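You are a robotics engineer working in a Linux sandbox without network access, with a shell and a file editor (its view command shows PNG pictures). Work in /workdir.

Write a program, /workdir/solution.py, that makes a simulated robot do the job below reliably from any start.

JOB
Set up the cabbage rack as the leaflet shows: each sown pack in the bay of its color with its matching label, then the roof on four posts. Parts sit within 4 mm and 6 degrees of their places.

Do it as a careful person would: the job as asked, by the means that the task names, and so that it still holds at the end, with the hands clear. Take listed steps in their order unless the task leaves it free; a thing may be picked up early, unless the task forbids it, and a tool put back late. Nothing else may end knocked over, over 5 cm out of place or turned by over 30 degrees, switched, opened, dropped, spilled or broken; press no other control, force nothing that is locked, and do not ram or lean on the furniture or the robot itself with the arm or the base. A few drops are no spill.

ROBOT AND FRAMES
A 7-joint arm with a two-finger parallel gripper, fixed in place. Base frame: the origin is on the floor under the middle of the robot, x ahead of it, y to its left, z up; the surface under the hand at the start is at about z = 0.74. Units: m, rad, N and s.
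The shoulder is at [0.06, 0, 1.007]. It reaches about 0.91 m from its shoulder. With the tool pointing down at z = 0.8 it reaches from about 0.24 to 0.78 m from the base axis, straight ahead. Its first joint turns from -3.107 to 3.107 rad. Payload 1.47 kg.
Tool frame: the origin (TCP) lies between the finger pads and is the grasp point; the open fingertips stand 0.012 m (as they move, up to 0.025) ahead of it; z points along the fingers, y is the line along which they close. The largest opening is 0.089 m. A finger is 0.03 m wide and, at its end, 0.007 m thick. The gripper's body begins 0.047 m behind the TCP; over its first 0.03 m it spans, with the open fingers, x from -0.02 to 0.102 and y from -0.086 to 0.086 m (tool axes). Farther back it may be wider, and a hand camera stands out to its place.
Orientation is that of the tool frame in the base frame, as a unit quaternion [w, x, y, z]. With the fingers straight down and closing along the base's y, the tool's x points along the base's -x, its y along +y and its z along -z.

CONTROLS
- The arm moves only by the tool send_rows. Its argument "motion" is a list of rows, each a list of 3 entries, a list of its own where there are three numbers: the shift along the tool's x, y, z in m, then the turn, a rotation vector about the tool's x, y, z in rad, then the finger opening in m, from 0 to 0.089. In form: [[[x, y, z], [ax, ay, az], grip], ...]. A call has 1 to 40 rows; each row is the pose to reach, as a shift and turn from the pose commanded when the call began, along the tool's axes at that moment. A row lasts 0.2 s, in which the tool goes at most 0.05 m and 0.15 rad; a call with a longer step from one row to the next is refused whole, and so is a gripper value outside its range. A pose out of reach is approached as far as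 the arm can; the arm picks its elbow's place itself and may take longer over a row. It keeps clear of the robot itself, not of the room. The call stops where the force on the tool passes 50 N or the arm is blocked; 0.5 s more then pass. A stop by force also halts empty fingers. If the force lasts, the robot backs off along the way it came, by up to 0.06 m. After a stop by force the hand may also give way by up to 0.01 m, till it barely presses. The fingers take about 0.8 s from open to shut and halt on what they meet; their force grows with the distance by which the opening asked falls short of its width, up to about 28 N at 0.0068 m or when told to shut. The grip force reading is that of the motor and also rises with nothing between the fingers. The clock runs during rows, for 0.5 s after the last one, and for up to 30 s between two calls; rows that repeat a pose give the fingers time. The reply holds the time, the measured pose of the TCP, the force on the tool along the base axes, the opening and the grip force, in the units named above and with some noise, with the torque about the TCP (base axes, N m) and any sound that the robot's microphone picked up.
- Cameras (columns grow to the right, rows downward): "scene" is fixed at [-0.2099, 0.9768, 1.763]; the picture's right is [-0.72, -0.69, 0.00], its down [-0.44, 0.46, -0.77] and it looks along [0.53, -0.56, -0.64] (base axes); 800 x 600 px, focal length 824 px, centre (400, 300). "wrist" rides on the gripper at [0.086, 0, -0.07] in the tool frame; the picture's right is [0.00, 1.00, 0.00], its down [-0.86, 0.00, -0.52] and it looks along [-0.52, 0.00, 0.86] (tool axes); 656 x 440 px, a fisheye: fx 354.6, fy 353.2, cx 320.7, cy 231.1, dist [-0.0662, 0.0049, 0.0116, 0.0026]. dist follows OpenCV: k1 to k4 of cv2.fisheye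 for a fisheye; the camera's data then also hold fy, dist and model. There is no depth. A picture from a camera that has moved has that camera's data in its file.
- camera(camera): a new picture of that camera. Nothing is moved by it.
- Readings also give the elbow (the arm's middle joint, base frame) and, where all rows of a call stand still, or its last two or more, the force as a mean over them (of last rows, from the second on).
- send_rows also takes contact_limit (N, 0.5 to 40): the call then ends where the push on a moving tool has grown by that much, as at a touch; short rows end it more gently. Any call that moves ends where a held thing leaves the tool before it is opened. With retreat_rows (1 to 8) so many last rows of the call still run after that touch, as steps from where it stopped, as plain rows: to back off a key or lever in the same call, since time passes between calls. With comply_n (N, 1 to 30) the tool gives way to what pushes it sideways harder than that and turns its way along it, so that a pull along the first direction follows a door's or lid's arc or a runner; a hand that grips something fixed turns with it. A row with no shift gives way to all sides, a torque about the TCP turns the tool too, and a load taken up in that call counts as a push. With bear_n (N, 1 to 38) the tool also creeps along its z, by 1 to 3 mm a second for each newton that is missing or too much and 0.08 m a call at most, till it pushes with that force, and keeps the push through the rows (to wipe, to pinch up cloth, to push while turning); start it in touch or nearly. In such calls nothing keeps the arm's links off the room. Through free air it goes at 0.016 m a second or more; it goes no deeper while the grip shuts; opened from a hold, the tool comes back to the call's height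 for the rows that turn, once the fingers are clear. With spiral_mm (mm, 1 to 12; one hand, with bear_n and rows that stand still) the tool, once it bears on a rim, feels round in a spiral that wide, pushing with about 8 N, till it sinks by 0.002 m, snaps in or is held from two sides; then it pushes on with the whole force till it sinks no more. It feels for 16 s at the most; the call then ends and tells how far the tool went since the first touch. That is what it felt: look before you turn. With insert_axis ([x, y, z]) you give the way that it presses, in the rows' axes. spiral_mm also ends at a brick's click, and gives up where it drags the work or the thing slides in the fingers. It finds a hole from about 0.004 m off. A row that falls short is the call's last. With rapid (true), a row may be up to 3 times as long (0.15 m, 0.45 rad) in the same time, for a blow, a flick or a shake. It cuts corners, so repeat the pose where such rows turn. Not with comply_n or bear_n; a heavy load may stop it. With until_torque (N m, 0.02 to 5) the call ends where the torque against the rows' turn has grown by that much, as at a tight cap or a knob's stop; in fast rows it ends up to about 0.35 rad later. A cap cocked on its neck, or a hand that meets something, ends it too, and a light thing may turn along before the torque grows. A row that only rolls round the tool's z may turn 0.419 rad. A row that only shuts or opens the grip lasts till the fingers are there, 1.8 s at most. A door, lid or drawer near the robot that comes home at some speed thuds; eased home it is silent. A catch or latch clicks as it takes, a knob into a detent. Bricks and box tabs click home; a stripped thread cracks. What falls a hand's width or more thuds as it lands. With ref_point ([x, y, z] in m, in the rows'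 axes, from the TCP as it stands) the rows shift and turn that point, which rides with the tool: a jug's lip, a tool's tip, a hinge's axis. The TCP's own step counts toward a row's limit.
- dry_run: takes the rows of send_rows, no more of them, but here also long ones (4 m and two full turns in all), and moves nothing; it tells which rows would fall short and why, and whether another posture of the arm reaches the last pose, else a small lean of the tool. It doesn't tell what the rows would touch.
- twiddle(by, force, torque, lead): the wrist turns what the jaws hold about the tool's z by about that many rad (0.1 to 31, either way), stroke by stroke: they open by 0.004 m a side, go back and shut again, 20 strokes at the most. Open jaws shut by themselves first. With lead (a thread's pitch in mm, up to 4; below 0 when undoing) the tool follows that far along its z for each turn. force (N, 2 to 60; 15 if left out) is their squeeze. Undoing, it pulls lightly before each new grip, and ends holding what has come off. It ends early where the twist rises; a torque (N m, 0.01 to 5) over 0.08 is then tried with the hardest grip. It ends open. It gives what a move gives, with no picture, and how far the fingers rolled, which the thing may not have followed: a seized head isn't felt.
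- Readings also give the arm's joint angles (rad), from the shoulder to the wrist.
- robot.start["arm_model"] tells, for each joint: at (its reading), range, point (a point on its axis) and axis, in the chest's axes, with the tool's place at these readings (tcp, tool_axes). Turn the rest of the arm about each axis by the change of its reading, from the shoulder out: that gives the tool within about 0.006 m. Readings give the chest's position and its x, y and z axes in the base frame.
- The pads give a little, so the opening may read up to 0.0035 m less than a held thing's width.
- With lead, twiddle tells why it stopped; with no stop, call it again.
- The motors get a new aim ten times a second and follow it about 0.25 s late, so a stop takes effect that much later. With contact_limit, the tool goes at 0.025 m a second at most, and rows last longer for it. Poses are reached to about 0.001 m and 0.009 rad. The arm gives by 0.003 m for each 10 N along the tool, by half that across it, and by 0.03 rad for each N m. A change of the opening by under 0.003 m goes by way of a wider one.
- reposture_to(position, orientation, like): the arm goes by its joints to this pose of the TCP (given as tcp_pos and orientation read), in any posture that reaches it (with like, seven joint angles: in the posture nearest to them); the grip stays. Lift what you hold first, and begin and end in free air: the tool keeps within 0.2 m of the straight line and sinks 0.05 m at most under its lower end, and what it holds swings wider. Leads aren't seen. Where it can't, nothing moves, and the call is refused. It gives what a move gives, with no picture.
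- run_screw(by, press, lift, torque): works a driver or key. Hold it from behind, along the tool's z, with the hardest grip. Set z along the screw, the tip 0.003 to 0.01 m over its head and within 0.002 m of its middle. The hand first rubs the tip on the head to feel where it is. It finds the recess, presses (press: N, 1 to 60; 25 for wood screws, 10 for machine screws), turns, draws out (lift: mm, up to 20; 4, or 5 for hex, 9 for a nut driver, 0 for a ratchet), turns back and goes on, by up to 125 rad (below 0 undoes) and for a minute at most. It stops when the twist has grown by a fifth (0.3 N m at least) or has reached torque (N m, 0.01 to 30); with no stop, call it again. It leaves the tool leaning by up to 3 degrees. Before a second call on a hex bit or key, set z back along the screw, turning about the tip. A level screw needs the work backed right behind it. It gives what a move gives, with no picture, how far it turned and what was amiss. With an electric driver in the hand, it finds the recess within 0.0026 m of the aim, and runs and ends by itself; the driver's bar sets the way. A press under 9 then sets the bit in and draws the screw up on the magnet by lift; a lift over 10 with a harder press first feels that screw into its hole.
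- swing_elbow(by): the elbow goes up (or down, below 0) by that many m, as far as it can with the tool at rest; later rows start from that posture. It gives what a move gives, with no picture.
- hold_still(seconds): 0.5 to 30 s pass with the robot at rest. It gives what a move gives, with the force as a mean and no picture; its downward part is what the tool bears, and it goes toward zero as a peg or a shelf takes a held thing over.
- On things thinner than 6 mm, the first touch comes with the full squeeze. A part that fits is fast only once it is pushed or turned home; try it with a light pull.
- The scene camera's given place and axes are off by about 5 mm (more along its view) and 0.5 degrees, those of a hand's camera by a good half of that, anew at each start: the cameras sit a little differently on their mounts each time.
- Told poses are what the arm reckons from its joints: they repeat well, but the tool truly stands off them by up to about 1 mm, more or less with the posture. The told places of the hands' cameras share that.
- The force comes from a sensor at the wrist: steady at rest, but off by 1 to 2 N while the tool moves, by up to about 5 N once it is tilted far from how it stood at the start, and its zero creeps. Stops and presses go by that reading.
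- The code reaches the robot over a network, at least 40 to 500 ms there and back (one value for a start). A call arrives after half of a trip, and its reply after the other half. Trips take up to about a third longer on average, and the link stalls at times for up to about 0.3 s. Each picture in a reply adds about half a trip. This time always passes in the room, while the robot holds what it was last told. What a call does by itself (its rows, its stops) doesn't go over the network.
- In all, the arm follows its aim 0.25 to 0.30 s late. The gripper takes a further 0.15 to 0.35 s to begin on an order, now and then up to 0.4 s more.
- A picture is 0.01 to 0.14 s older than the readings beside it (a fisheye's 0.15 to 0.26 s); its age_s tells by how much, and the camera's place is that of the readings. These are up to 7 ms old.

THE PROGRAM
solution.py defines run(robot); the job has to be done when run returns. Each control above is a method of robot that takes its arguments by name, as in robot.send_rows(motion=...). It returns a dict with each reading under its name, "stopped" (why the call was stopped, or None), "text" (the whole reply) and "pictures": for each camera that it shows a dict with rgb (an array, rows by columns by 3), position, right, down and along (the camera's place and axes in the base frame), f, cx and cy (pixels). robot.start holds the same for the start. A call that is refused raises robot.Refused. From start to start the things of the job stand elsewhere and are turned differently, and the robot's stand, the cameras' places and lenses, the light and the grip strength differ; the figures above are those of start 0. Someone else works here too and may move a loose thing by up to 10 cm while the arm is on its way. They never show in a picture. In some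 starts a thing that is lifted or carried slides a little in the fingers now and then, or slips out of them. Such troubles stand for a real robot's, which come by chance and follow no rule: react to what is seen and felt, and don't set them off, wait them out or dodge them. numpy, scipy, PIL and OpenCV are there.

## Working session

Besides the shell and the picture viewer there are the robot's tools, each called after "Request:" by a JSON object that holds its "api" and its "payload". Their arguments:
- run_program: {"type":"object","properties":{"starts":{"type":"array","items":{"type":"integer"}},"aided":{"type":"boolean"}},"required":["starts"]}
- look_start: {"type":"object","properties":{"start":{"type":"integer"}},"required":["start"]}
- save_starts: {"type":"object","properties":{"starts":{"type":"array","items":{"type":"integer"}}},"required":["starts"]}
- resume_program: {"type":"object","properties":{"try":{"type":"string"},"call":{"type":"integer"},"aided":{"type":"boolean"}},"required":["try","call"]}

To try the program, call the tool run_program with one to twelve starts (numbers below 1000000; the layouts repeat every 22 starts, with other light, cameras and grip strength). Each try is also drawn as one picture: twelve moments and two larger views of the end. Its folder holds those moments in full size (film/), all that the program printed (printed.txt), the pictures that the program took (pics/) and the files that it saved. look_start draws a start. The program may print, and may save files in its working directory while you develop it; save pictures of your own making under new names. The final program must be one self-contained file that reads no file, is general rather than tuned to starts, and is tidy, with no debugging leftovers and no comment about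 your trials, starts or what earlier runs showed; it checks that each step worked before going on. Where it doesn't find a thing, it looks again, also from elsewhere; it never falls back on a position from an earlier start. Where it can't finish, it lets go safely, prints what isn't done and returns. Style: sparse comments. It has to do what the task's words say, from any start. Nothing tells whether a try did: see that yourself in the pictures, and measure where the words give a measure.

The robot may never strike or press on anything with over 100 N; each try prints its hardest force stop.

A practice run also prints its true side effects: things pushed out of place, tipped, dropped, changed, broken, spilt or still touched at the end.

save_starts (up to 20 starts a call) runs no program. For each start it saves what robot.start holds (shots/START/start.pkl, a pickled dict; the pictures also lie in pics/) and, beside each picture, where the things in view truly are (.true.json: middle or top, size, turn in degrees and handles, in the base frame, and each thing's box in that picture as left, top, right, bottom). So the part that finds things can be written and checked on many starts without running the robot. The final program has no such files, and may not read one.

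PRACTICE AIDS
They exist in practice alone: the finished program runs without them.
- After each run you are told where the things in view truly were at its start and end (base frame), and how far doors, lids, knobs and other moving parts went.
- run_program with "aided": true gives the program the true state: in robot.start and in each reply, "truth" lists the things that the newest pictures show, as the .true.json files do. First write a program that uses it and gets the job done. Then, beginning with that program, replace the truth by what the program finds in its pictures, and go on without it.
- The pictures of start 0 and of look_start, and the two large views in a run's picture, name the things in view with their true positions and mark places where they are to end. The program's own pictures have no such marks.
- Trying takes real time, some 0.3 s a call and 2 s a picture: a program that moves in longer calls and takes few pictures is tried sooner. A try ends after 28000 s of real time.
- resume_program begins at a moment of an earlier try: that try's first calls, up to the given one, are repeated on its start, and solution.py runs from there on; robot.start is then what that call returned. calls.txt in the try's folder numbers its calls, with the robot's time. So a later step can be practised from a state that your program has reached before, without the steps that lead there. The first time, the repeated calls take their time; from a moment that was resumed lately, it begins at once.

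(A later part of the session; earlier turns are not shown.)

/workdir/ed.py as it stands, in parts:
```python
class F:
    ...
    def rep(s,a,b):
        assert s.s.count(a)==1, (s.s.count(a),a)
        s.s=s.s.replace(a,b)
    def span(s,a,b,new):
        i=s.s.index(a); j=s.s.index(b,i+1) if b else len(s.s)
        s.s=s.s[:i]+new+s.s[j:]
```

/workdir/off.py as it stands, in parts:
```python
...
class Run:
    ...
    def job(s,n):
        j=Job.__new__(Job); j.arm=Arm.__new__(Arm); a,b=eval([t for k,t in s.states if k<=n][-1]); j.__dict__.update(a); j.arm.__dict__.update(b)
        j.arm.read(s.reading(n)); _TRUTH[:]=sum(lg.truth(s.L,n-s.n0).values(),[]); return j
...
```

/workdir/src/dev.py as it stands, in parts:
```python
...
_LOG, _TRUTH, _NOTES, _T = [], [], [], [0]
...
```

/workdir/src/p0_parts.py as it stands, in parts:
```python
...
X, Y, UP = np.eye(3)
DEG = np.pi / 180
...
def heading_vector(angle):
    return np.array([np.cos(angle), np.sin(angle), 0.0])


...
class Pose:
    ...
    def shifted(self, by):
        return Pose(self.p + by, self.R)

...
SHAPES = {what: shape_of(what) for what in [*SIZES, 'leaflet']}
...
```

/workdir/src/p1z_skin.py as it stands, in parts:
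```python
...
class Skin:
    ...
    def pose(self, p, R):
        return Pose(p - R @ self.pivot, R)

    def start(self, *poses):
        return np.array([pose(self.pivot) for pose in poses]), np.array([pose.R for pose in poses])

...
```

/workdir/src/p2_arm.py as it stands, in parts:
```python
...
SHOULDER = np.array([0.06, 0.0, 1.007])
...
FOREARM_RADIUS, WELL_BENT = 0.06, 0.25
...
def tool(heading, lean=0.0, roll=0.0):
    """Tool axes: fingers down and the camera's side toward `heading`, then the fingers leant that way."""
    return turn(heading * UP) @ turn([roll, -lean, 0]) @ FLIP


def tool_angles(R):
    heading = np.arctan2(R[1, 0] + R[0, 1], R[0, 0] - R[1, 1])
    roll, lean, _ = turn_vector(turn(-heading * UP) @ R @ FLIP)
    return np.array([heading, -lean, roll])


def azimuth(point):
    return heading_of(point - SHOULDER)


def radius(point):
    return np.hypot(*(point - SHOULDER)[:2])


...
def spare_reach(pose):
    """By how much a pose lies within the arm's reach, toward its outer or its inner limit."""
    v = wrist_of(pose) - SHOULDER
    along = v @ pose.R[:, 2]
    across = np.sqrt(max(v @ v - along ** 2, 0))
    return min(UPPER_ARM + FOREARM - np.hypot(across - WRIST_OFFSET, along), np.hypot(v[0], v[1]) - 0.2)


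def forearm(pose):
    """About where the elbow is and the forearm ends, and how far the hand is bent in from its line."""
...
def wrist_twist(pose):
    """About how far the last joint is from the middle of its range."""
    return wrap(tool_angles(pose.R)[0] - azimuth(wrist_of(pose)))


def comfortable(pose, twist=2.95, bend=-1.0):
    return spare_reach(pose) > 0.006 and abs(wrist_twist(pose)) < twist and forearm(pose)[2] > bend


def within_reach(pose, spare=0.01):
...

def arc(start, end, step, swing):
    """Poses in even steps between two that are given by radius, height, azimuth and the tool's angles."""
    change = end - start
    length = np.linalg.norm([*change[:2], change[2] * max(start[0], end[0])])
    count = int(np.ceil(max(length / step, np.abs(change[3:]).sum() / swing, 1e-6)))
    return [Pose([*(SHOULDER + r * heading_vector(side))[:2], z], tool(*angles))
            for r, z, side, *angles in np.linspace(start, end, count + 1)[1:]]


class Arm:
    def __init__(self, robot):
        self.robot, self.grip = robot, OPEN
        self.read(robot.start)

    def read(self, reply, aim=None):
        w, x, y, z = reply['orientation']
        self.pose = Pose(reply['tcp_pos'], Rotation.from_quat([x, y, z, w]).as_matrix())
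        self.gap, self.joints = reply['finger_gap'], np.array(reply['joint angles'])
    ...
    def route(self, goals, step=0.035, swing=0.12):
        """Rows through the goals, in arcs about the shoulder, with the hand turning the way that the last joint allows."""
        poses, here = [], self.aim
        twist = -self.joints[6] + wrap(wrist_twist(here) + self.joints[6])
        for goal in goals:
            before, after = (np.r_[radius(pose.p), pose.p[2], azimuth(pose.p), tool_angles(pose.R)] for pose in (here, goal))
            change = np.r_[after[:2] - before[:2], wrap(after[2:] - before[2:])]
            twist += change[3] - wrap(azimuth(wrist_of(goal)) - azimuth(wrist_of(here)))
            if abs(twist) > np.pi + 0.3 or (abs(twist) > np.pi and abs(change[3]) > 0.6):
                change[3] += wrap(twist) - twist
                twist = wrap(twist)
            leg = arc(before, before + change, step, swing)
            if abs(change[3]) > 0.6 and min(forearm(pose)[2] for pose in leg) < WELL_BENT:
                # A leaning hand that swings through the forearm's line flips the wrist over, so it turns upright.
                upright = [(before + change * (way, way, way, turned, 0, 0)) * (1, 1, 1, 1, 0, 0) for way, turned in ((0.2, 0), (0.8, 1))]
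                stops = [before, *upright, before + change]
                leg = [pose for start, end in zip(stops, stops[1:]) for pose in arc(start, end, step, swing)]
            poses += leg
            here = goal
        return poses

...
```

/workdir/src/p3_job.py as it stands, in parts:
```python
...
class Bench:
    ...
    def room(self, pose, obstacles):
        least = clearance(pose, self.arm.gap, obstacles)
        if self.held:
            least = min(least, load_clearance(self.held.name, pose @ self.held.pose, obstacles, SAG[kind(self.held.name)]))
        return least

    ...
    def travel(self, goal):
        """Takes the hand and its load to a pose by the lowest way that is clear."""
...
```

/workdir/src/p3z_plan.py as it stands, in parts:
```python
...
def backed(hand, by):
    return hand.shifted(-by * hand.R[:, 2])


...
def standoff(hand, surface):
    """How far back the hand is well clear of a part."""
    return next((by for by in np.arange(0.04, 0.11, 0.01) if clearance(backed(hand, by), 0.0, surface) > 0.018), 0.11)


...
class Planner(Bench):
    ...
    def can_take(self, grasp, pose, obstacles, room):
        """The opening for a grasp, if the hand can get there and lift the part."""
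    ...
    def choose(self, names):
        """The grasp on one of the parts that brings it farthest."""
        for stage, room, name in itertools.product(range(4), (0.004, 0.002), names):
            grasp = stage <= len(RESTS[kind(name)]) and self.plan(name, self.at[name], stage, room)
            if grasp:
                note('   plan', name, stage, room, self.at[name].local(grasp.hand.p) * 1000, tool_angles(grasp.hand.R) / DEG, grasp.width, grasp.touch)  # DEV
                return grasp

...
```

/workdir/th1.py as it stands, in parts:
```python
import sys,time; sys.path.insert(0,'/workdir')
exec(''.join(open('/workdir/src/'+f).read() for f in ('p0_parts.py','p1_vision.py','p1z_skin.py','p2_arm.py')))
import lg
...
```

```bash
cd /workdir && cat off.py src/dev.py build.sh summ.sh ed.py; ls runs | tail -14
```

```text
# offline helpers: the dev build's names, and views from a run's log
import sys; sys.path.insert(0,'/workdir')
exec(''.join(open('/workdir/src/'+f).read() for f in sorted(__import__('os').listdir('/workdir/src')) if f[0]=='p'))
exec(open('/workdir/src/dev.py').read())
import lg
def hand_of(r):
    q=r['orientation']; return Pose(r['tcp_pos'],Rotation.from_quat([*q[1:],q[0]]).as_matrix())
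class Run:
    def __init__(s,name,n0=0):
        s.start,s.L=lg.load(name); s.n0=n0
        s.states=[(int(l.split(' ',1)[0]),l.split(' ',1)[1]) for l in open(f'/workdir/runs/{name}/states.txt').read().split('\n')]
        s.n0=s.states[0][0]
    def reading(s,n): return next(c[2] for c in s.L[:n-s.n0][::-1] if 'tcp_pos' in c[2])
    def job(s,n):
        j=Job.__new__(Job); j.arm=Arm.__new__(Arm); a,b=eval([t for k,t in s.states if k<=n][-1]); j.__dict__.update(a); j.arm.__dict__.update(b)
        j.arm.read(s.reading(n)); _TRUTH[:]=sum(lg.truth(s.L,n-s.n0).values(),[]); return j
    def view(s,n):
        j=s.job(max(n,s.states[1][0]) if len(s.states)>1 and s.n0==0 else n); r=s.reading(n); return View(lg.pic(s.L,n-s.n0),j.grey,j.fix,hand_of(r),r['finger_gap'])
def draw(view,model,pose,out='/workdir/tmp/a.png',k=2):
    im=cv2.resize(np.clip(view.image*150,0,255).astype(np.uint8)[...,::-1],None,fx=k,fy=k)
    pts,n,at,found=find_edges(view,model,pose,0.001); uv=view.project(pose(pts)); good=found&(abs((uv*n).sum(1)-at)<1)
    for p,g in zip(uv,good): cv2.circle(im,tuple(np.round((p+.5)*k-.5).astype(int).tolist()),1,(0,255,0) if g else (0,0,255),-1)
    if out: cv2.imwrite(out,im)
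    return im
def show(views,name,pose,out='/workdir/tmp/a.png',k=2,half=130):
    ims=[]
    for v in views:
        im=np.clip(v.image*150,0,255).astype(np.uint8)[...,::-1].copy(); im[v.clear<.5]//=2
        c=v.project(pose(centre_of(name))); M=np.array([[k,0,half*k-c[0]*k],[0,k,half*k-c[1]*k]])
        im=cv2.warpAffine(im,M,(2*half*k,2*half*k))
        F=facets_of(kind(name))
        if kind(name)=='label': F=F+[np.array([(-.009,s*.001,.041),(.009,s*.001,.041),(.009,s*.001,.093),(-.009,s*.001,.093)])[::-s] for s in (-1,1)]
        for f in F:
            if (v.camera.p-pose(f[0]))@pose.R@np.cross(f[2]-f[0],f[3]-f[1])>0:
                pts=np.vstack([np.linspace(f[i-1],f[i],6) for i in range(4)]); uv=v.project(pose(pts))@M[:,:2].T+M[:,2]
                cv2.polylines(im,[np.round(uv).astype(np.int32)],True,(255,0,255),1)
        ims.append(im)
    if out: cv2.imwrite(out,np.hstack(ims))
    return np.hstack(ims)


import pickle, traceback, time
_LOG, _TRUTH, _NOTES, _T = [], [], [], [0]
def _fmt(v):
    if isinstance(v, np.ndarray): return '[' + ' '.join(('%.3f' if np.abs(v).max(initial=0) < 1.2 and len(v) == 3 and abs(v[2]) > .7 and False else '%.3g') % x for x in np.round(v, 4).ravel()) + ']'
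    if isinstance(v, (float, np.floating)): return '%.3g' % v
    if isinstance(v, list) and v and isinstance(v[0], float): return _fmt(np.array(v))
    return str(v)[:220]
def note(*a):
    _NOTES.append('%d %.0fs ' % (len(_LOG) + _N0[0], _T[0]) + ' '.join(_fmt(v) for v in a))
def off_truth(name, pose):
    full, h = {'rack': ('rack base', .02), 'roof': ('rack roof', .017), 'post': ('roof post', .103), 'post block': ('post block', .02), 'label block': ('label block', .018),
               'pack': (colour_of(name) + ' cell pack', .029), 'label': (colour_of(name) + ' stake label', .05)}[kind(name)]
    c = pose([0, 0, h]); T = [t for t in _TRUTH if t['name'] == full]
    if not T: return ''
    t = min(T, key=lambda t: np.linalg.norm(c - t['centre']))
    return 'T[%.1f %.1f %.1f y%.1f t%d]' % (*((c - t['centre']) * 1000), wrap(2 * (pose.yaw - t['yaw'] * DEG)) / 2 / DEG, t['tilt']) + ('' if abs(pose.tilt / DEG - t['tilt']) < 1.5 else '!tilt%.0f' % (pose.tilt / DEG))
_STATES, _RESUME = [], None
def _src(v):
    if isinstance(v, Pose): return 'Pose(%s, %s)' % (_src(v.p), _src(v.R))
    if isinstance(v, np.ndarray): return 'np.array(%r, "%s")' % (v.tolist(), v.dtype)
    if hasattr(v, '_fields'): return type(v).__name__ + '(' + ', '.join(map(_src, v)) + ')'
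    if isinstance(v, dict): return '{' + ', '.join(_src(k) + ': ' + _src(x) for k, x in v.items()) + '}'
    if isinstance(v, (list, tuple, set)): return type(v).__name__ + '([' + ', '.join(map(_src, v)) + '])'
    return repr(v.item() if isinstance(v, np.generic) else v)
def checkpoint(job, *what):
    note('STEP', *what)
    _STATES.append('%d %s' % (len(_LOG) + _N0[0], _src([{k: v for k, v in o.__dict__.items() if k not in ('robot', 'arm')} for o in (job, job.arm)])))
def restore(job):
    if _RESUME: job.__dict__.update(_RESUME[0]); job.arm.__dict__.update(_RESUME[1])
_N0 = [0]
_DROPS = {}
_ARMED = []
def sabotage(job):
    # _DROPS: {kind or name: [rows after the lift begins, or None], ...}, one entry for each first lift
    name = job.held.name; plan = _DROPS.get(kind(name), []); _ARMED.clear()
    if name not in _DROPS.setdefault('seen', []) and plan:
        _DROPS['seen'].append(name); k = plan.pop(0)
        if k is not None: _ARMED[:] = [k, job.arm.gap + .012]
def _plan_drops(robot):
    if not _SABOTAGE: return
    rng = np.random.default_rng(int(robot.start['pictures']['wrist']['rgb'].astype(int).sum()) + _SEED if 'wrist' in robot.start.get('pictures', {}) else _SEED)
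    for what, (of, count) in _SABOTAGE.items():
        plan = [None] * of
        for k in rng.choice(of, int(count + rng.random()), replace=False): plan[k] = int(rng.integers(*_ROWS))
        _DROPS[what] = plan
    note('DROPS', _DROPS)
_SABOTAGE, _SEED, _ROWS = {}, 0, (5, 26)
class _Spy:
    def __init__(s, robot): s._r = robot; s.start = robot.start; s.Refused = robot.Refused
    def __getattr__(s, name):
        f = getattr(s._r, name)
        def call(**kw):
            if time.time() - _LIMIT[2] > _LIMIT[0] or len(_LOG) > _LIMIT[1]: _late()
            if _ARMED and name == 'send_rows':
                rows = kw['motion']; k = _ARMED[0]; _ARMED[0] -= len(rows)
                if 'contact_limit' in kw: _ARMED.clear()
                elif k < len(rows):
                    wide = _ARMED[1]; _ARMED.clear(); note('SABOTAGE row', k, 'of', len(rows))
                    call(motion=rows[:max(k - 1, 0)] + [[r[0], r[1], wide] for r in rows[max(k - 1, 0):k + 3]])
                    r = call(motion=3 * [[[0, 0, 0], [0, 0, 0], rows[0][2]]]); return {**r, 'stopped': 'sabotage'}
            r = f(**kw); c = dict(r); _T[0] = r.get('t', _T[0])
            if r.get('truth'): _TRUTH[:] = r['truth'] if isinstance(r['truth'], list) else r['truth']['things']
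            c['pictures'] = {k: {**p, 'rgb': cv2.imencode('.png', p['rgb'])[1]} for k, p in r.get('pictures', {}).items()}
            _LOG.append((name, kw, c))
            if any('sound' in k or 'heard' in k for k in r): note('   SOUND', [v for k, v in r.items() if 'sound' in k or 'heard' in k])
            return r
        return call
_run = run
class _Late(BaseException): pass
_LIMIT = [2300, 900]; PATIENCE = 30
def _late(*a): raise _Late('out of time')
def run(robot):
    t0 = time.process_time(); _LIMIT.append(time.time())
    try:
        import signal; signal.signal(signal.SIGALRM, _late); signal.alarm(_LIMIT[0] + 60)
    except Exception as e: note('no alarm', e)
    try:
        _plan_drops(robot); _run(_Spy(robot))
    except (Exception, _Late) as e:
        _LIMIT[:2] = 1e9, 1e9
        note('CRASH', repr(e), [(f.name, f.lineno) for f in traceback.extract_tb(e.__traceback__)][3:]); print('CRASH', repr(e)); open('crash.txt', 'w').write(traceback.format_exc())
        _Spy(robot).camera(camera='wrist'); _Spy(robot).camera(camera='scene')
    finally:
        try: signal.alarm(0)
        except Exception: pass
        import resource; note('rss', resource.getrusage(0).ru_maxrss // 1024, 'real', time.time() - _LIMIT[2])
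        note('cpu', time.process_time() - t0)
        pickle.dump((robot.start, _LOG), open('log.pkl', 'wb')); open('states.txt', 'w').write('\n'.join(_STATES)); open('notes.txt', 'w').write('\n'.join(_NOTES) + '\n')
#!/bin/bash
# ./build.sh | ./build.sh final | ./build.sh RUN_FOLDER CALL (state for resume_program)
cd /workdir
if [ "$1" = final ]; then cat src/p[0-9]*.py | grep -v '# DEV$' > solution.py; else cat src/p[0-9]*.py src/dev.py > solution.py; fi
if [ -n "$2" ]; then echo >> solution.py; echo "_N0[0] = $2" >> solution.py; echo "_RESUME = $(grep "^$2 " runs/$1/states.txt | tail -1 | cut -d' ' -f2-)" >> solution.py; fi
python3 -m py_compile solution.py && wc -l solution.py
# SAB="{'post':(4,2)},seed,(lo,hi)" ./build.sh ... : deliberate drops (dev only)
if [ -n "$SAB" ]; then echo >> solution.py; echo "_SABOTAGE, _SEED, _ROWS = $SAB" >> solution.py; fi
if [ -n "$ONLY" ]; then echo >> solution.py; echo "PARTS[$ONLY:] = []; _LIMIT[0] = ${LIMIT:-1100}" >> solution.py; fi
#!/bin/bash
# short summary of runs: ./summ.sh 012
for d in /workdir/runs/$1_start*; do echo "== $(basename $d)"; grep -E "${2:-CRASH|LOST|STOP|SETBACK|SOUND|tight|searched|cpu|reposture}" $d/notes.txt | cut -c1-${3:-260}; done
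class F:
    def __init__(s,p): s.p='/workdir/src/'+p; s.s=open(s.p).read()
    def __enter__(s): return s
    def __exit__(s,*a):
        if a[0] is None: open(s.p,'w').write(s.s)
    def rep(s,a,b):
        assert s.s.count(a)==1, (s.s.count(a),a)
        s.s=s.s.replace(a,b)
    def span(s,a,b,new):
        i=s.s.index(a); j=s.s.index(b,i+1) if b else len(s.s)
        s.s=s.s[:i]+new+s.s[j:]
034_start112
034_start113
035_start114
035_start115
035_start116
035_start117
035_start118
035_start119
035_start120
035_start121
035_start122
035_start123
035_start124
035_start125
```

```bash
cd /workdir && cat > tmp/t115.py <<'E'
from off import *
from off import _NOTES
R=Run('035_start115'); j=R.job(108); arm=j.arm
print(arm.joints, arm.pose.p, tool_angles(arm.pose.R)/DEG)
g=j.choose(['yellow pack']); name=g.name
back=standoff(g.hand,j.at[name](SHAPES['pack'])); goal=backed(g.hand,back); arm.gap=j.can_take(g,j.at[name],j.obstacles(name),.001)
print(goal.p, tool_angles(goal.R)/DEG)
obstacles=j.obstacles(); start=arm.aim; high=max(start.p[2],goal.p[2])
for height, inward in [(None, 0)] + [(high + up, inward) for up in (0, 0.06,  0.15, 0.22) for inward in (0, 0.08)]:
    goals=[goal]
    if height is not None:
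        over = [within_reach(pose.shifted((height - pose.p[2]) * UP), min(0.01, spare_reach(pose))) for pose in (start, goal)]
        drawn = [within_reach(pose.shifted(-inward * heading_vector(azimuth(pose.p)))) for pose in over]
        goals = [over[0], *(drawn if inward else []), over[1], goal]
    poses=arm.route(goals,.015,.12)
    print(height,inward,len(poses),min(spare_reach(p) for p in poses),min(j.room(p,obstacles) for p in poses), np.argmin([spare_reach(p) for p in poses]))
E
PYTHONPATH=/workdir python3 tmp/t115.py; grep -n -A12 '^108 ' runs/035_start115/notes.txt | cut -c1-200 | head -30
```

```text
63:108 203s    confirm yellow pack 0.935 [-2.97 2.5 0] T[-0.7 2.5 0.1 y-3.1 t83]
64:108 203s STEP pick ['yellow pack', 'green pack']
65:108 203s    plan yellow pack 1 0.004 [0 -30.1 51.1] [-136 -24 -0] 0.042 False
66-109 206s    tight way -0.0185 [0.028 0.03] [0.388 0.491 0.904]
67-109 206s SETBACK no clear way
68-112 209s STEP pick ['yellow pack', 'green pack']
69-112 209s    plan yellow pack 1 0.004 [0 -44.1 51.1] [-136 -24 -0] 0.042 False
70-112 209s    tight way -0.0214 [0.03 0.03] [0.392 0.495 0.908]
71-112 209s SETBACK no clear way
72-115 213s STEP pick ['yellow pack', 'green pack']
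73-115 213s    plan yellow pack 1 0.004 [-1.09 -30.1 52] [-139 -28.2 11] 0.0513 False
74-116 216s    tight way -0.0288 [0.03 0.03] [0.373 0.499 0.9]
75-116 216s SETBACK no clear way
76-119 219s STEP pick ['yellow pack', 'green pack']
77-119 219s    plan yellow pack 1 0.004 [0 -56.5 50.3] [-136 -20 -0] 0.042 FalseTraceback (most recent call last):
  File "/workdir/tmp/t115.py", line 1, in <module>
    from off import *
  File "/workdir/off.py", line 3, in <module>
    exec(''.join(open('/workdir/src/'+f).read() for f in sorted(__import__('os').listdir('/workdir/src')) if f[0]=='p'))
    ~~~~^^^^^^^^^^^^^^^^^^^^^^^^^^^^^^^^^^^^^^^^^^^^^^^^^^^^^^^^^^^^^^^^^^^^^^^^^^^^^^^^^^^^^^^^^^^^^^^^^^^^^^^^^^^^^^^^
  File "<string>", line 8, in <module>
ModuleNotFoundError: No module named 'cv2'
```

```bash
cd /workdir; which -a python3 python; python3 -c "import sys; print(sys.path)"; env | grep -i python
```

```text
/bin/python3
/bin/python
PYTHONDONTWRITEBYTECODE=1
```

```bash
cd /workdir && python3 tmp/t115.py
```

```text
[0.267 0.93  0.511 1.229 0.468 1.304 1.328] [0.48   0.4796 0.8705] [-50.12566845 -49.80733173  -7.86155733]
[0.38769456 0.49130417 0.90371505] [-1.36144435e+02 -2.40000000e+01 -1.06906130e-15]
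None 0 45 -0.08927884227921279 -0.0032373443245887756 13
0.9037150511959269 0 49 -0.09294790089799532 0.012112585827708244 16
0.9037150511959269 0.08 61 -0.014408068897416082 0.01351130846887827 22
0.9637150511959269 0 57 -0.10577855324045016 0.029999999329447746 20
0.9637150511959269 0.08 69 -0.028729288392732144 0.029999999329447746 26
1.0537150511959268 0 68 -0.13327975023257543 0.029999999329447746 26
1.0537150511959268 0.08 80 -0.05922845962250045 0.029999999329447746 32
1.1237150511959269 0 77 -0.14890500571375742 0.029999999329447746 30
1.1237150511959269 0.08 89 -0.07791938592489911 0.029999999329447746 36
```

```bash
cd /workdir && cat > tmp/e.py <<'E'
from ed import F
with F('p2_arm.py') as f:
    f.span('def arc(start','class Arm:','''def polar_of(pose):
    return np.r_[radius(pose.p), pose.p[2], azimuth(pose.p), tool_angles(pose.R)]


def from_polar(out, height, side, *angles):
    return Pose([*(SHOULDER + out * heading_vector(side))[:2], height], tool(*angles))


def arc(start, end, step, swing):
    """Poses in even steps between two that are given by radius, height, azimuth and the tool's angles."""
    change = end - start
    length = np.linalg.norm([*change[:2], change[2] * max(start[0], end[0])])
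    count = int(np.ceil(max(length / step, np.abs(change[3:]).sum() / swing, 1e-6)))
    return [from_polar(*polar) for polar in np.linspace(start, end, count + 1)[1:]]


''')
    f.rep("before, after = (np.r_[radius(pose.p), pose.p[2], azimuth(pose.p), tool_angles(pose.R)] for pose in (here, goal))","before, after = polar_of(here), polar_of(goal)")
    f.rep("stops = [before, *upright, before + change]","stops = [before, *(np.r_[radius(within_reach(from_polar(*stop)).p), stop[1:]] for stop in upright), before + change]")
E
python3 tmp/e.py && python3 tmp/t115.py
cat > tmp/trand.py <<'E'
from off import *
from off import _NOTES
import sys
R=Run('035_start115'); j=R.job(108); arm=j.arm
rng=np.random.default_rng(int(sys.argv[1])); obs=j.obstacles()
def rand():
    while 1:
        side=rng.uniform(-1.2,1.2); p=SHOULDER+rng.uniform(.25,.88)*heading_vector(side); p[2]=rng.uniform(.8,1.0)
        P=Pose(p,tool(side+rng.uniform(-3,3),rng.uniform(-1.1,1.1),rng.choice([0,0,rng.uniform(-.6,.6)])))
        if P.R[2,2]<-.37 and comfortable(P) and comfortable(P.shifted(.04*UP)) and j.room(P,obs)>.015: return P
bad=0; arm.move=lambda *g:None
for k in range(150):
    a,b=rand(),rand(); arm.aim=arm.pose=a; arm.joints[6]=-wrist_twist(a); _NOTES.clear()
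    try: j.travel(b)
    except Setback: bad+=1
    if _NOTES: print(k,_NOTES[0][:60],np.round(polar_of(a),2),np.round(polar_of(b),2))
print('bad',bad)
E
time python3 tmp/trand.py 0
```

```text
[0.267 0.93  0.511 1.229 0.468 1.304 1.328] [0.48   0.4796 0.8705] [-50.12566845 -49.80733173  -7.86155733]
[0.38769456 0.49130417 0.90371505] [-1.36144435e+02 -2.40000000e+01 -1.06906130e-15]
None 0 45 -0.08927884227921279 -0.0032373443245887756 13
0.9037150511959269 0 49 -0.09294790089799532 0.012112585827708244 16
0.9037150511959269 0.08 61 -0.014408068897416082 0.01351130846887827 22
0.9637150511959269 0 57 -0.10577855324045016 0.029999999329447746 20
0.9637150511959269 0.08 69 -0.028729288392732144 0.029999999329447746 26
1.0537150511959268 0 68 -0.13327975023257543 0.029999999329447746 26
1.0537150511959268 0.08 80 -0.05922845962250045 0.029999999329447746 32
1.1237150511959269 0 77 -0.14890500571375742 0.029999999329447746 30
1.1237150511959269 0.08 89 -0.07791938592489911 0.029999999329447746 36
75 0 0s    tight way -0.0338 [0.03 0.03] [0.374 -0.0597 0.884] [0.25 0.95 0.42 1.18 0.99 0.52] [ 0.32  0.88 -0.19 -0.81  0.   -0.3 ]
bad 1
real	0m4.737s
user	0m4.685s
sys	0m0.079s
```

```bash
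cd /workdir && cat > tmp/e.py <<'E'
from ed import F
with F('p2_arm.py') as f:
    f.rep("if abs(change[3]) > 0.6 and min(forearm(pose)[2] for pose in leg) < WELL_BENT:","if abs(change[3]) > 0.6 and not all(comfortable(pose, np.inf, WELL_BENT) for pose in leg):")
    f.rep("# A leaning hand that swings through the forearm's line flips the wrist over, so it turns upright.","# A leaning hand that swings round may flip the wrist over or leave the reach, so it turns upright.")
E
python3 tmp/e.py && python3 tmp/t115.py; sed -i 's/range(150)/range(600)/' tmp/trand.py; python3 tmp/trand.py 1
```

```text
[0.267 0.93  0.511 1.229 0.468 1.304 1.328] [0.48   0.4796 0.8705] [-50.12566845 -49.80733173  -7.86155733]
[0.38769456 0.49130417 0.90371505] [-1.36144435e+02 -2.40000000e+01 -1.06906130e-15]
None 0 53 0.06207210740257818 0.0002150610089302063 0
0.9037150511959269 0 57 0.0540816754583725 0.020808406174182892 2
0.9037150511959269 0.08 69 0.0540816754583725 0.029999999329447746 2
0.9637150511959269 0 65 0.04514449886719196 0.029999999329447746 6
0.9637150511959269 0.08 77 0.04514449886719196 0.029999999329447746 6
1.0537150511959268 0 76 0.021895421189219166 0.029999999329447746 12
1.0537150511959268 0.08 88 0.021895421189219166 0.029999999329447746 12
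1.1237150511959269 0 85 0.013156808315537893 0.029999999329447746 20
1.1237150511959269 0.08 97 0.014561547211958459 0.029999999329447746 16
bad 0
```

```bash
cd /workdir && python3 tmp/trand.py 2; cat src/p0_parts.py src/p1z_skin.py
```

```text
bad 0
"""Sets up the cabbage rack: packs into their bays, labels into the packs, four posts, then the roof."""
import collections
import contextlib
import functools
import itertools
import time

import cv2
import numpy as np
from scipy.spatial import cKDTree
from scipy.spatial.transform import Rotation

# ---------------------------------------------------------------- geometry

TABLE = 0.74
X, Y, UP = np.eye(3)
DEG = np.pi / 180
COLOURS = ('green', 'red', 'yellow', 'blue', 'purple')
PACKS, LABELS = [colour + ' pack' for colour in COLOURS], [colour + ' label' for colour in COLOURS]
POSTS = ['first post', 'second post', 'third post', 'fourth post']
PARTS = PACKS + LABELS + POSTS + ['roof']
STANDING = ['rack', 'roof', 'post block', 'label block'] + PACKS

# Every part has its origin in the middle of its foot; the rack's +y is its back, a pack's +y its slot end.
RACK_SIZE, BAY_PITCH, RACK_FLOOR, BLOCK_FLOOR = (0.35, 0.15, 0.04), 0.058, 0.01, 0.006
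HOLES = [(-0.156, 0.052), (0.156, 0.052), (-0.156, -0.052), (0.156, -0.052)]
PACK_SIZE, CELL_PITCH, SLOT_Y, SLOT_FLOOR = (0.042, 0.124, 0.058), 0.041, 0.0432, 0.022
PACK_TAPER = 0.007
LABEL_SIZE, LABEL_BLOCK_SIZE = (0.022, 0.002, 0.1), (0.172, 0.05, 0.036)
LABEL_SEATS = (-0.064, -0.032, 0.0, 0.032, 0.064)
POST_LENGTH, POST_SHAFT, POST_RADIUS, POST_BLOCK_SIZE = 0.206, 0.185, 0.008, (0.19, 0.07, 0.04)
POST_SIZE = (2 * POST_RADIUS, 2 * POST_RADIUS, POST_LENGTH)
POST_SEATS = (-0.072, -0.024, 0.024, 0.072)
ROOF_SIZE, BAR_SIZE = (0.35, 0.138, 0.012), (0.02, 0.138, 0.034)
LEAFLET_WIDTH, LEAFLET_SLOPE = 0.42, np.array([0.0, 0.148, 0.265])
SIZES = {'rack': RACK_SIZE, 'roof': ROOF_SIZE, 'post block': POST_BLOCK_SIZE, 'label block': LABEL_BLOCK_SIZE,
         'pack': PACK_SIZE, 'label': LABEL_SIZE, 'post': POST_SIZE}


def kind(name):
    return name if name in SIZES else name.split()[-1]


def colour_of(name):
    return name.split()[0]


def timely(items, seconds):
    """The items, for as long as so much thinking time lasts."""
    end = time.process_time() + seconds
    return itertools.takewhile(lambda _: time.process_time() < end, items)


def wrap(angle):
    return (angle + np.pi) % (2 * np.pi) - np.pi


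def unit(v):
    return v / np.linalg.norm(v, axis=-1, keepdims=True)


def heading_vector(angle):
    return np.array([np.cos(angle), np.sin(angle), 0.0])


def heading_of(v):
    return np.arctan2(v[1], v[0])


def turn(vector):
    return cv2.Rodrigues(np.array(vector, float))[0]


def turn_vector(R):
    return Rotation.from_matrix(R).as_rotvec()


def turn_between(a, b):
    axis = np.cross(a, b)
    sine = np.linalg.norm(axis)
    return turn(axis / sine * np.arctan2(sine, a @ b)) if sine > 1e-9 else np.eye(3) if a @ b > 0 else turn(np.pi * X)


class Pose:
    def __init__(self, p, R=np.eye(3)):
        self.p, self.R = np.array(p, float), R

    @staticmethod
    def standing(x, y, yaw, z=TABLE):
        return Pose([x, y, z], turn(yaw * UP))

    def __call__(self, points):
        return np.asarray(points) @ self.R.T + self.p

    def __matmul__(self, other):
        return Pose(self(other.p), self.R @ other.R)

    def local(self, points):
        return (np.asarray(points) - self.p) @ self.R

    def inverse(self):
        return Pose(-self.p @ self.R, self.R.T)

    def shifted(self, by):
        return Pose(self.p + by, self.R)

    def distance(self, other):
        return np.linalg.norm(self.p - other.p)

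    def angle(self, other):
        return np.arccos(np.clip((np.trace(self.R.T @ other.R) - 1) / 2, -1, 1))

    @property
    def yaw(self):
        return heading_of(self.R[:, 0])

    @property
    def tilt(self):
        return np.arccos(np.clip(self.R[2, 2], -1, 1))


def lattice(xs, ys, zs):
    return np.array(list(itertools.product(*map(np.atleast_1d, (xs, ys, zs)))), float)


def span(lo, hi, step):
    return np.linspace(lo, hi, max(2, int(np.ceil((hi - lo) / step)) + 1))


def outline(hx, hy, z, step):
    return np.vstack([lattice(span(-hx, hx, step), (-hy, hy), z), lattice((-hx, hx), span(-hy, hy, step), z)])


def corners_of(size):
    """The low and the high corner of a box that stands on its origin."""
    return np.array([(-size[0] / 2, -size[1] / 2, 0), (size[0] / 2, size[1] / 2, size[2])])


def box_points(size, step):
    """Points on the sides and the top of a box."""
    hx, hy, h = size[0] / 2, size[1] / 2, size[2]
    return np.vstack([outline(hx, hy, span(0, h, step), step), lattice(span(-hx, hx, step), span(-hy, hy, step), h)])


def circle(r, z, count):
    return np.array([r * heading_vector(a) + z * UP for a in np.arange(count) * 2 * np.pi / count])


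def shape_of(what):
    """Points on the outside of a thing, to keep clear of."""
    if what == 'leaflet':
        return np.vstack([lattice(span(-0.215, 0.215, 0.01), *(k * LEAFLET_SLOPE[1:])) for k in span(0, 1, 0.03)])
    if what == 'post':
        return np.vstack([circle(POST_RADIUS if z <= POST_SHAFT else 0.005, z, 8) for z in span(0, POST_LENGTH, 0.005)])
    size = SIZES[what]
    points = box_points(size, 0.005 if what in ('pack', 'label') else 0.008)
    if what == 'pack':
        points = np.vstack([points, points[points[:, 2] == size[2]] * (1, 1, 0)])
        points[:, :2] *= 1 - 2 * PACK_TAPER * (1 - points[:, 2:] / size[2]) / size[:2]
    return np.vstack([points, box_points(BAR_SIZE, 0.008)]) if what == 'roof' else points


SHAPES = {what: shape_of(what) for what in [*SIZES, 'leaflet']}

# The ways that a part can lie, as its upward direction; the later a group, the more regrasps it takes.
SLOPE = PACK_TAPER / PACK_SIZE[2] * UP
RESTS = {'pack': [[UP], [unit(Y + SLOPE), unit(SLOPE - Y)], [unit(X + SLOPE), unit(SLOPE - X), -UP]],
         'label': [[Y, -Y], [X, -X]], 'post': [list(circle(1, 0, 24))], 'roof': [[UP]]}
HIGHEST_REST = {'pack': 0.065, 'label': 0.002, 'post': 0.008, 'roof': 0.03}


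def centre_of(name):
    return SIZES[kind(name)][2] / 2 * UP


def on_bench(name, pose):
    return pose.shifted((TABLE - pose(SHAPES[kind(name)])[:, 2].min()) * UP)


def laid(name, pose, up):
    """A pose turned the least way that brings the part's direction `up` upward."""
    R = turn_between(pose.R @ up, UP) @ pose.R
    return Pose(pose(centre_of(name)) - R @ centre_of(name), R)


def fingertip(gap):
    return np.interp(gap, [0.03, 0.05, 0.07, 0.089], [0.025, 0.023, 0.019, 0.012])


@functools.lru_cache
def hand_boxes(gap):
    """The gripper as boxes (low and high corner) in the tool frame; the first eight are the fingers."""
    g, t = gap / 2, fingertip(gap)
    boxes = []
    for wide, inner, outer, back, front in ((0.016, g, g + 0.007, t - 0.017, t), (0.016, g, g + 0.0115, t - 0.037, t - 0.017),
                                            (0.018, g, g + 0.018, t - 0.052, t - 0.037),
                                            (0.018, g, min(0.086, g + 0.046), -0.055, t - 0.052)):
        boxes += [[(-wide, inner, back), (wide, outer, front)], [(-wide, -outer, back), (wide, -inner, front)]]
    knuckle = min(0.086, g + 0.058)
    boxes += [[(-0.021, -knuckle, -0.08), (0.021, knuckle, -0.047)], [(0.065, -0.025, -0.11), (0.105, 0.025, -0.047)],
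              [(0.0, -0.02, -0.16), (0.09, 0.02, -0.09)], [(-0.04, -0.06, -0.17), (0.04, 0.06, -0.08)],
              [(-0.05, -0.05, -0.3), (0.05, 0.05, -0.17)]]
    return np.array(boxes)


def box_corners(box):
    return lattice(*box.T)



# ---------------------------------------------------------------- parts in any pose

RANDOM = np.random.default_rng(0)


def facets_of(what):
    """A part's faces, each as four corners that go round anticlockwise as seen from outside."""
    def ring(hx, hy, z, y=0.0):
        return np.array([(-hx, y - hy, z), (hx, y - hy, z), (hx, y + hy, z), (-hx, y + hy, z)])

    def walls(low, high):
        return [np.array([low[k - 1], low[k], high[k], high[k - 1]]) for k in range(len(low))]

    def solid(low, high):
        return walls(low, high) + [high, low[::-1]]

    hx, hy, h = np.array(SIZES[what]) * (0.5, 0.5, 1)
    if what == 'pack':
        cells = [solid(ring(hx - PACK_TAPER, hx - PACK_TAPER, 0, y), ring(hx, hx, h, y)) for y in CELL_PITCH * np.arange(-1, 2)]
        return [cell[k] for cell in cells for k in (0, 2, 4, 5)] + [cells[0][1], cells[2][3]]
    if what == 'label':
        return walls(ring(0.004, hy, 0), ring(hx, hy, 0.012)) + solid(ring(hx, hy, 0.012), ring(hx, hy, h))[:5]
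    if what == 'post':
        return walls(circle(hx, 0, 12), circle(hx, POST_SHAFT, 12)) + walls(circle(0.005, POST_SHAFT, 6), circle(0.004, h, 6))
    return solid(ring(hx, hy, 0), ring(hx, hy, h)) + solid(ring(BAR_SIZE[0] / 2, hy, h), ring(BAR_SIZE[0] / 2, hy, BAR_SIZE[2]))[:5]


def painted(name, points, areas):
    """Which points of a part are of which material; the first is the one that it is best known by."""
    x, y, z = points.T
    top, colour = unit(areas)[:, 2] > 0.9, colour_of(name)
    if kind(name) == 'pack':
        soil = top & (abs(x) < 0.0185) & (abs(y - CELL_PITCH * np.round(y / CELL_PITCH)) < 0.0185)
        slot = soil & (abs(y - SLOT_Y) < 0.0062)
        return {colour: ~soil | slot, 'soil': soil & ~slot}
    if kind(name) == 'label':
        patch = (abs(x) < 0.009) & (z > 0.041) & (z < 0.093)
        return {colour: ~patch, colour + ' patch': patch}
    if kind(name) == 'post':
        return {'post': z > -1}
    panel = top & (abs(x) < 0.135) & (abs(y) < 0.057) & (z < 0.02)
    return {'panel': panel & (abs(x) > 0.01), 'timber': ~panel}


def cell_of(points):
    return tuple(np.clip(points[..., k] / 0.005 + 250, 0, 499).astype(int) for k in (0, 1))


def relief_of(points, ground):
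    """A height map of things, which is below 0 well outside the outline `ground`."""
    relief = np.full((500, 500), -1, np.float32)
    hull = np.int32(cell_of(ground)[::-1]).transpose(1, 2, 0)
    cv2.polylines(cv2.fillConvexPoly(relief, hull, 0), [hull], True, 0, 70)
    np.maximum.at(relief, cell_of(points), points[:, 2])
    return cv2.dilate(relief, np.ones((5, 5)))


class Skin:
    """Points spread over a part, to judge many poses at once; a pose is here the place of `pivot` and a rotation."""

    def __init__(self, name, count, pivot):
        facets = facets_of(kind(name))
        sizes = np.array([np.linalg.norm(np.cross(c - a, d - b)) for a, b, c, d in facets])
        points, areas = [], []
        for (a, b, c, d), n in zip(facets, np.ceil(count * sizes / sizes.sum()).astype(int)):
            u, v = (np.arange(n)[:, None] + 0.5) / n, (np.arange(n)[:, None] + len(points)) * 0.618034 % 1
            if np.linalg.norm(b - a) < np.linalg.norm(d - a):
                u, v = v, u
            warp = a - b + c - d
            points.append(a + u * (b - a) + v * (d - a) + u * v * warp)
            areas.append(np.cross(b - a + v * warp, d - a + u * warp) / n)
        points, areas = np.vstack(points), np.vstack(areas)
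        self.pivot, self.corners = pivot, np.unique(np.vstack(facets), axis=0) - pivot
        self.patches = [(material, points[rows] - pivot, areas[rows]) for material, rows in painted(name, points, areas).items()]

    def pose(self, p, R):
        return Pose(p - R @ self.pivot, R)

    def start(self, *poses):
        return np.array([pose(self.pivot) for pose in poses]), np.array([pose.R for pose in poses])

    def lowest(self, p, R):
        return p[:, 2] + (R[:, 2] @ self.corners.T).min(axis=1)

    def afloat(self, p, R, relief):
        """By how much each pose stays over all that is on a height map."""
        at = p[:, None] + np.vstack([self.corners] + [points[::4] for _, points, _ in self.patches]) @ R.transpose(0, 2, 1)
        return (at[..., 2] - relief[cell_of(at)]).min(axis=1)

    def judge(self, views, p, R):
        """For each pose, in pixels: the evidence for it, the most that there could be, and that with nothing in the way."""
        sums = np.zeros((3, len(p)))
        for view, (rank, (material, points, areas)) in itertools.product(views, enumerate(self.patches, 1)):
            eye = np.einsum('nc,ncd->nd', view.camera.p - p, R)
            facing = eye @ areas.T - (points * areas).sum(axis=1)
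            n, k = np.nonzero(facing > 0)
            at = (p[:, None] + points @ R.transpose(0, 2, 1))[n, k]
            distance, uv = np.linalg.norm(at - view.camera.p, axis=1), view.project(at)
            pixels = facing[n, k] * view.focal[0] ** 2 / distance ** 3
            depth, worth = sample(view.expected, uv).T[[0, rank]]
            seen = pixels * sample(view.clear, uv) * (distance < depth + 0.012)
            shown = sample(view.material(material), uv) - EVEN
            for row, values in zip(sums, (seen * np.minimum(shown, shown * worth), seen * worth * (1 - EVEN), pixels * (1 - EVEN))):
                row += np.bincount(n, values, len(p))
        return sums

    def likeness(self, views, pose):
        """Near 1 if the pictures show the part there, below 0 if they show that it is not."""
        evidence, most, whole = self.judge(views, *self.start(pose))[:, 0]
        return evidence / max(most, 0.35 * whole, 1.0)


def climb(merit, p, R, spread, rounds, axes=np.eye(3), lever=np.zeros(3), brood=24):
    """Improves each of some poses by ever smaller random steps, which turn about points along `lever`; gives them best first."""
    best = merit(p, R)
    for k in range(rounds):
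        size = (len(p) * brood, 6)
        steps = RANDOM.normal(size=size) * spread * (RANDOM.random(size) < 0.6) * 0.15 ** (k / rounds + 0.5 * RANDOM.random((size[0], 1)))
        old_p, old_R = np.repeat(p, brood, axis=0), np.repeat(R, brood, axis=0)
        tried_R = Rotation.from_rotvec(steps[:, 3:] @ axes.T).as_matrix() @ old_R
        tried_p = old_p + steps[:, :3] @ axes.T + (old_R - tried_R) @ lever * RANDOM.uniform(-1, 1, (size[0], 1))
        merits = merit(tried_p, tried_R)
        rows = merits.reshape(-1, brood).argmax(axis=1) + brood * np.arange(len(p))
        better = merits[rows] > best
        p[better], R[better], best[better] = tried_p[rows][better], tried_R[rows][better], merits[rows][better]
    order = np.argsort(-best)
    return p[order], R[order], best[order]


ANY_WAY, LEVEL_WAY = np.array([1, 1, 1, 25, 25, 25]), np.array([1, 1, 0, 0, 0, 20])


def find_anyhow(name, views, centre, within, relief, guesses):
    """The pose, lying or leaning as it may, in which the pictures best show a part near `centre`."""
    coarse, fine = Skin(name, 160, centre_of(name)), Skin(name, 900, centre_of(name))
    count, size = 9000 * min(len(views), 2), np.array(SIZES[kind(name)])
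    places = RANDOM.uniform(-1, 1, (80000, 3)) * (within, within, 0.06) + (*centre[:2], TABLE + 0.06)
    places = places[relief[cell_of(places)] >= 0]
    marks = [sample(v.material(coarse.patches[0][0]) * v.clear * v.expected[..., 1], v.project(places)) for v in views]
    places = places[RANDOM.choice(len(places), count, p=(weights := np.mean(marks, axis=0, dtype=float) ** 3 + 1e-9) / weights.sum())]
    rests = np.array([turn_between(up, UP) for group in RESTS[kind(name)] for up in group])
    R = Rotation.from_rotvec(np.outer(RANDOM.uniform(-np.pi, np.pi, count), UP)).as_matrix() @ RANDOM.choice(rests, count)
    R[6000:] = Rotation.from_quat(RANDOM.normal(size=(count - 6000, 4))).as_matrix()
    p = places - np.einsum('ncd,nd->nc', R, RANDOM.choice(coarse.patches[0][1], count))
    p[:, 2] += np.where(np.arange(count) < 3000, 1, coarse.lowest(p, R) < TABLE) * (TABLE - coarse.lowest(p, R))

    def merit(skin):
        def of(p, R):
            evidence, _, whole = skin.judge(views, p, R)
            height = skin.lowest(p, R) - TABLE
            unsupported = np.minimum(p[:, 2] - TABLE - HIGHEST_REST[kind(name)], skin.afloat(p, R, relief)) - 0.003
            return evidence - whole * (np.maximum(0.3 * height, -20 * height - 0.03) + 20 * np.maximum(unsupported, 0))
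        return of

    best = np.argsort(-np.concatenate(list(map(merit(coarse), np.split(p, 18), np.split(R, 18)))))[:120]
    p, R = (np.vstack([drawn[best], guessed]) for drawn, guessed in zip((p, R), coarse.start(*guesses)))
    improve = functools.partial(climb, lever=0.5 * size * (size == size.max()))
    p, R, _ = improve(merit(coarse), p, R, 0.02 * ANY_WAY, 8, brood=8)
    p, R, _ = improve(merit(coarse), p[:30], R[:30], 0.015 * ANY_WAY, 12)
    flipped = [R[:2] @ turn(np.pi * axis) for axis in np.eye(3)]
    p, R, merits = improve(merit(fine), np.vstack([p[:4]] + 3 * [p[:2]]), np.vstack([R[:4]] + flipped), 0.006 * ANY_WAY, 10)
    p, R, merits = improve(merit(fine), p[:2], R[:2], 0.003 * ANY_WAY, 20)
    pose = fine.pose(p[0], R[0])
    flat = laid(name, pose, max(sum(RESTS[kind(name)], []), key=lambda up: up @ pose.R[2]))
    for start, way in ((on_bench(name, flat), LEVEL_WAY), (flat, LEVEL_WAY + np.eye(6)[2])):
        p, R, level = climb(merit(fine), *fine.start(start, start), 0.004 * way, 12)
        if level[0] > merits[0] - 0.04 * abs(merits[0]):
            pose = fine.pose(p[0], R[0])
            break
    return pose, fine.likeness(views, pose)


def find_leaflet(view, rack):
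    """The leaflet's pose behind the rack, by its foot and its sides being lighter than what is beside them."""
    sides = [lattice((-LEAFLET_WIDTH / 2, LEAFLET_WIDTH / 2), *(k * LEAFLET_SLOPE[1:])) for k in span(0.03, 0.4, 0.04)]
    rim = np.vstack([lattice(span(-0.2, 0.2, 0.02), 0, 0), *sides])
    inward = np.where(rim[:, 2:] > 0, -np.sign(rim[:, :1]) * X, unit(LEAFLET_SLOPE))

    def merit(p, R):
        light = [sample(view.value, view.project(p[:, None] + (rim + by * inward) @ R.transpose(0, 2, 1))) + 0.01
                 for by in (0.004, 0.008, -0.005, -0.012)]
        return np.clip(np.log(np.minimum(*light[:2]) / np.maximum(*light[2:])), -0.05, 0.15).mean(axis=1)

    p = rack(RANDOM.uniform((-0.25, 0.08, 0), (0.25, 0.3, 0), (15000, 3)))
    R = Rotation.from_rotvec(np.outer(rack.yaw + RANDOM.uniform(-0.4, 0.4, len(p)), UP)).as_matrix()
    best = np.argsort(-merit(p, R))[:40]
    p, R, _ = climb(merit, p[best], R[best], np.array([0.08, 0.01, 0, 0, 0, 0.04]), 20, rack.R)
    return Pose(p[0], R[0])


def find_near(name, views, pose, spread, axes=np.eye(3), pivot=None):
    """The pose near a given one in which the pictures best show a part."""
    skin = Skin(name, 900, centre_of(name) if pivot is None else pivot)
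    p0, R0 = skin.start(pose)
    scale = 0.004 * skin.judge(views, p0, R0)[1, 0]

    def merit(p, R):
        strays = np.c_[(p - p0) @ axes, Rotation.from_matrix(R @ R0[0].T).as_rotvec() @ axes] / (spread + 1e-3 * spread.max())
        return skin.judge(views, p, R)[0] - scale * (strays ** 2).sum(axis=1)

    p, R, _ = climb(merit, *skin.start(*6 * [pose]), 1.5 * spread, 8, axes)
    p, R, _ = climb(merit, p[:2], R[:2], 0.4 * spread, 14, axes)
    pose = skin.pose(p[0], R[0])
    return pose, skin.likeness(views, pose)


def label_end(view, name, pose, grip):
    """How far beyond its expected end a label reaches that is seen edge on and held at the point `grip`."""
    eye, normal = view.camera.p, pose.R[:, 1]
    outward = unit(np.cross(pose.p - eye, normal))
    outward *= np.sign((pose.p - grip) @ outward)
    end = max(pose(np.vstack(facets_of('label'))), key=lambda corner: unit(corner - eye) @ outward)
    ticks = span(-0.025, 0.025, 0.0005)
    uv = view.project(end + ticks[:, None, None] * outward + span(-0.006, 0.006, 0.0005)[:, None] * normal)
    shown, clear = sample(view.material(colour_of(name)), uv), sample(view.clear, uv).min(axis=1)
    return ticks[np.argmax(np.cumsum((shown[:, 6:-6].max(axis=1) - 0.3) * (1 - shown[:, [0, -1]].max(axis=1)) * clear))]
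```

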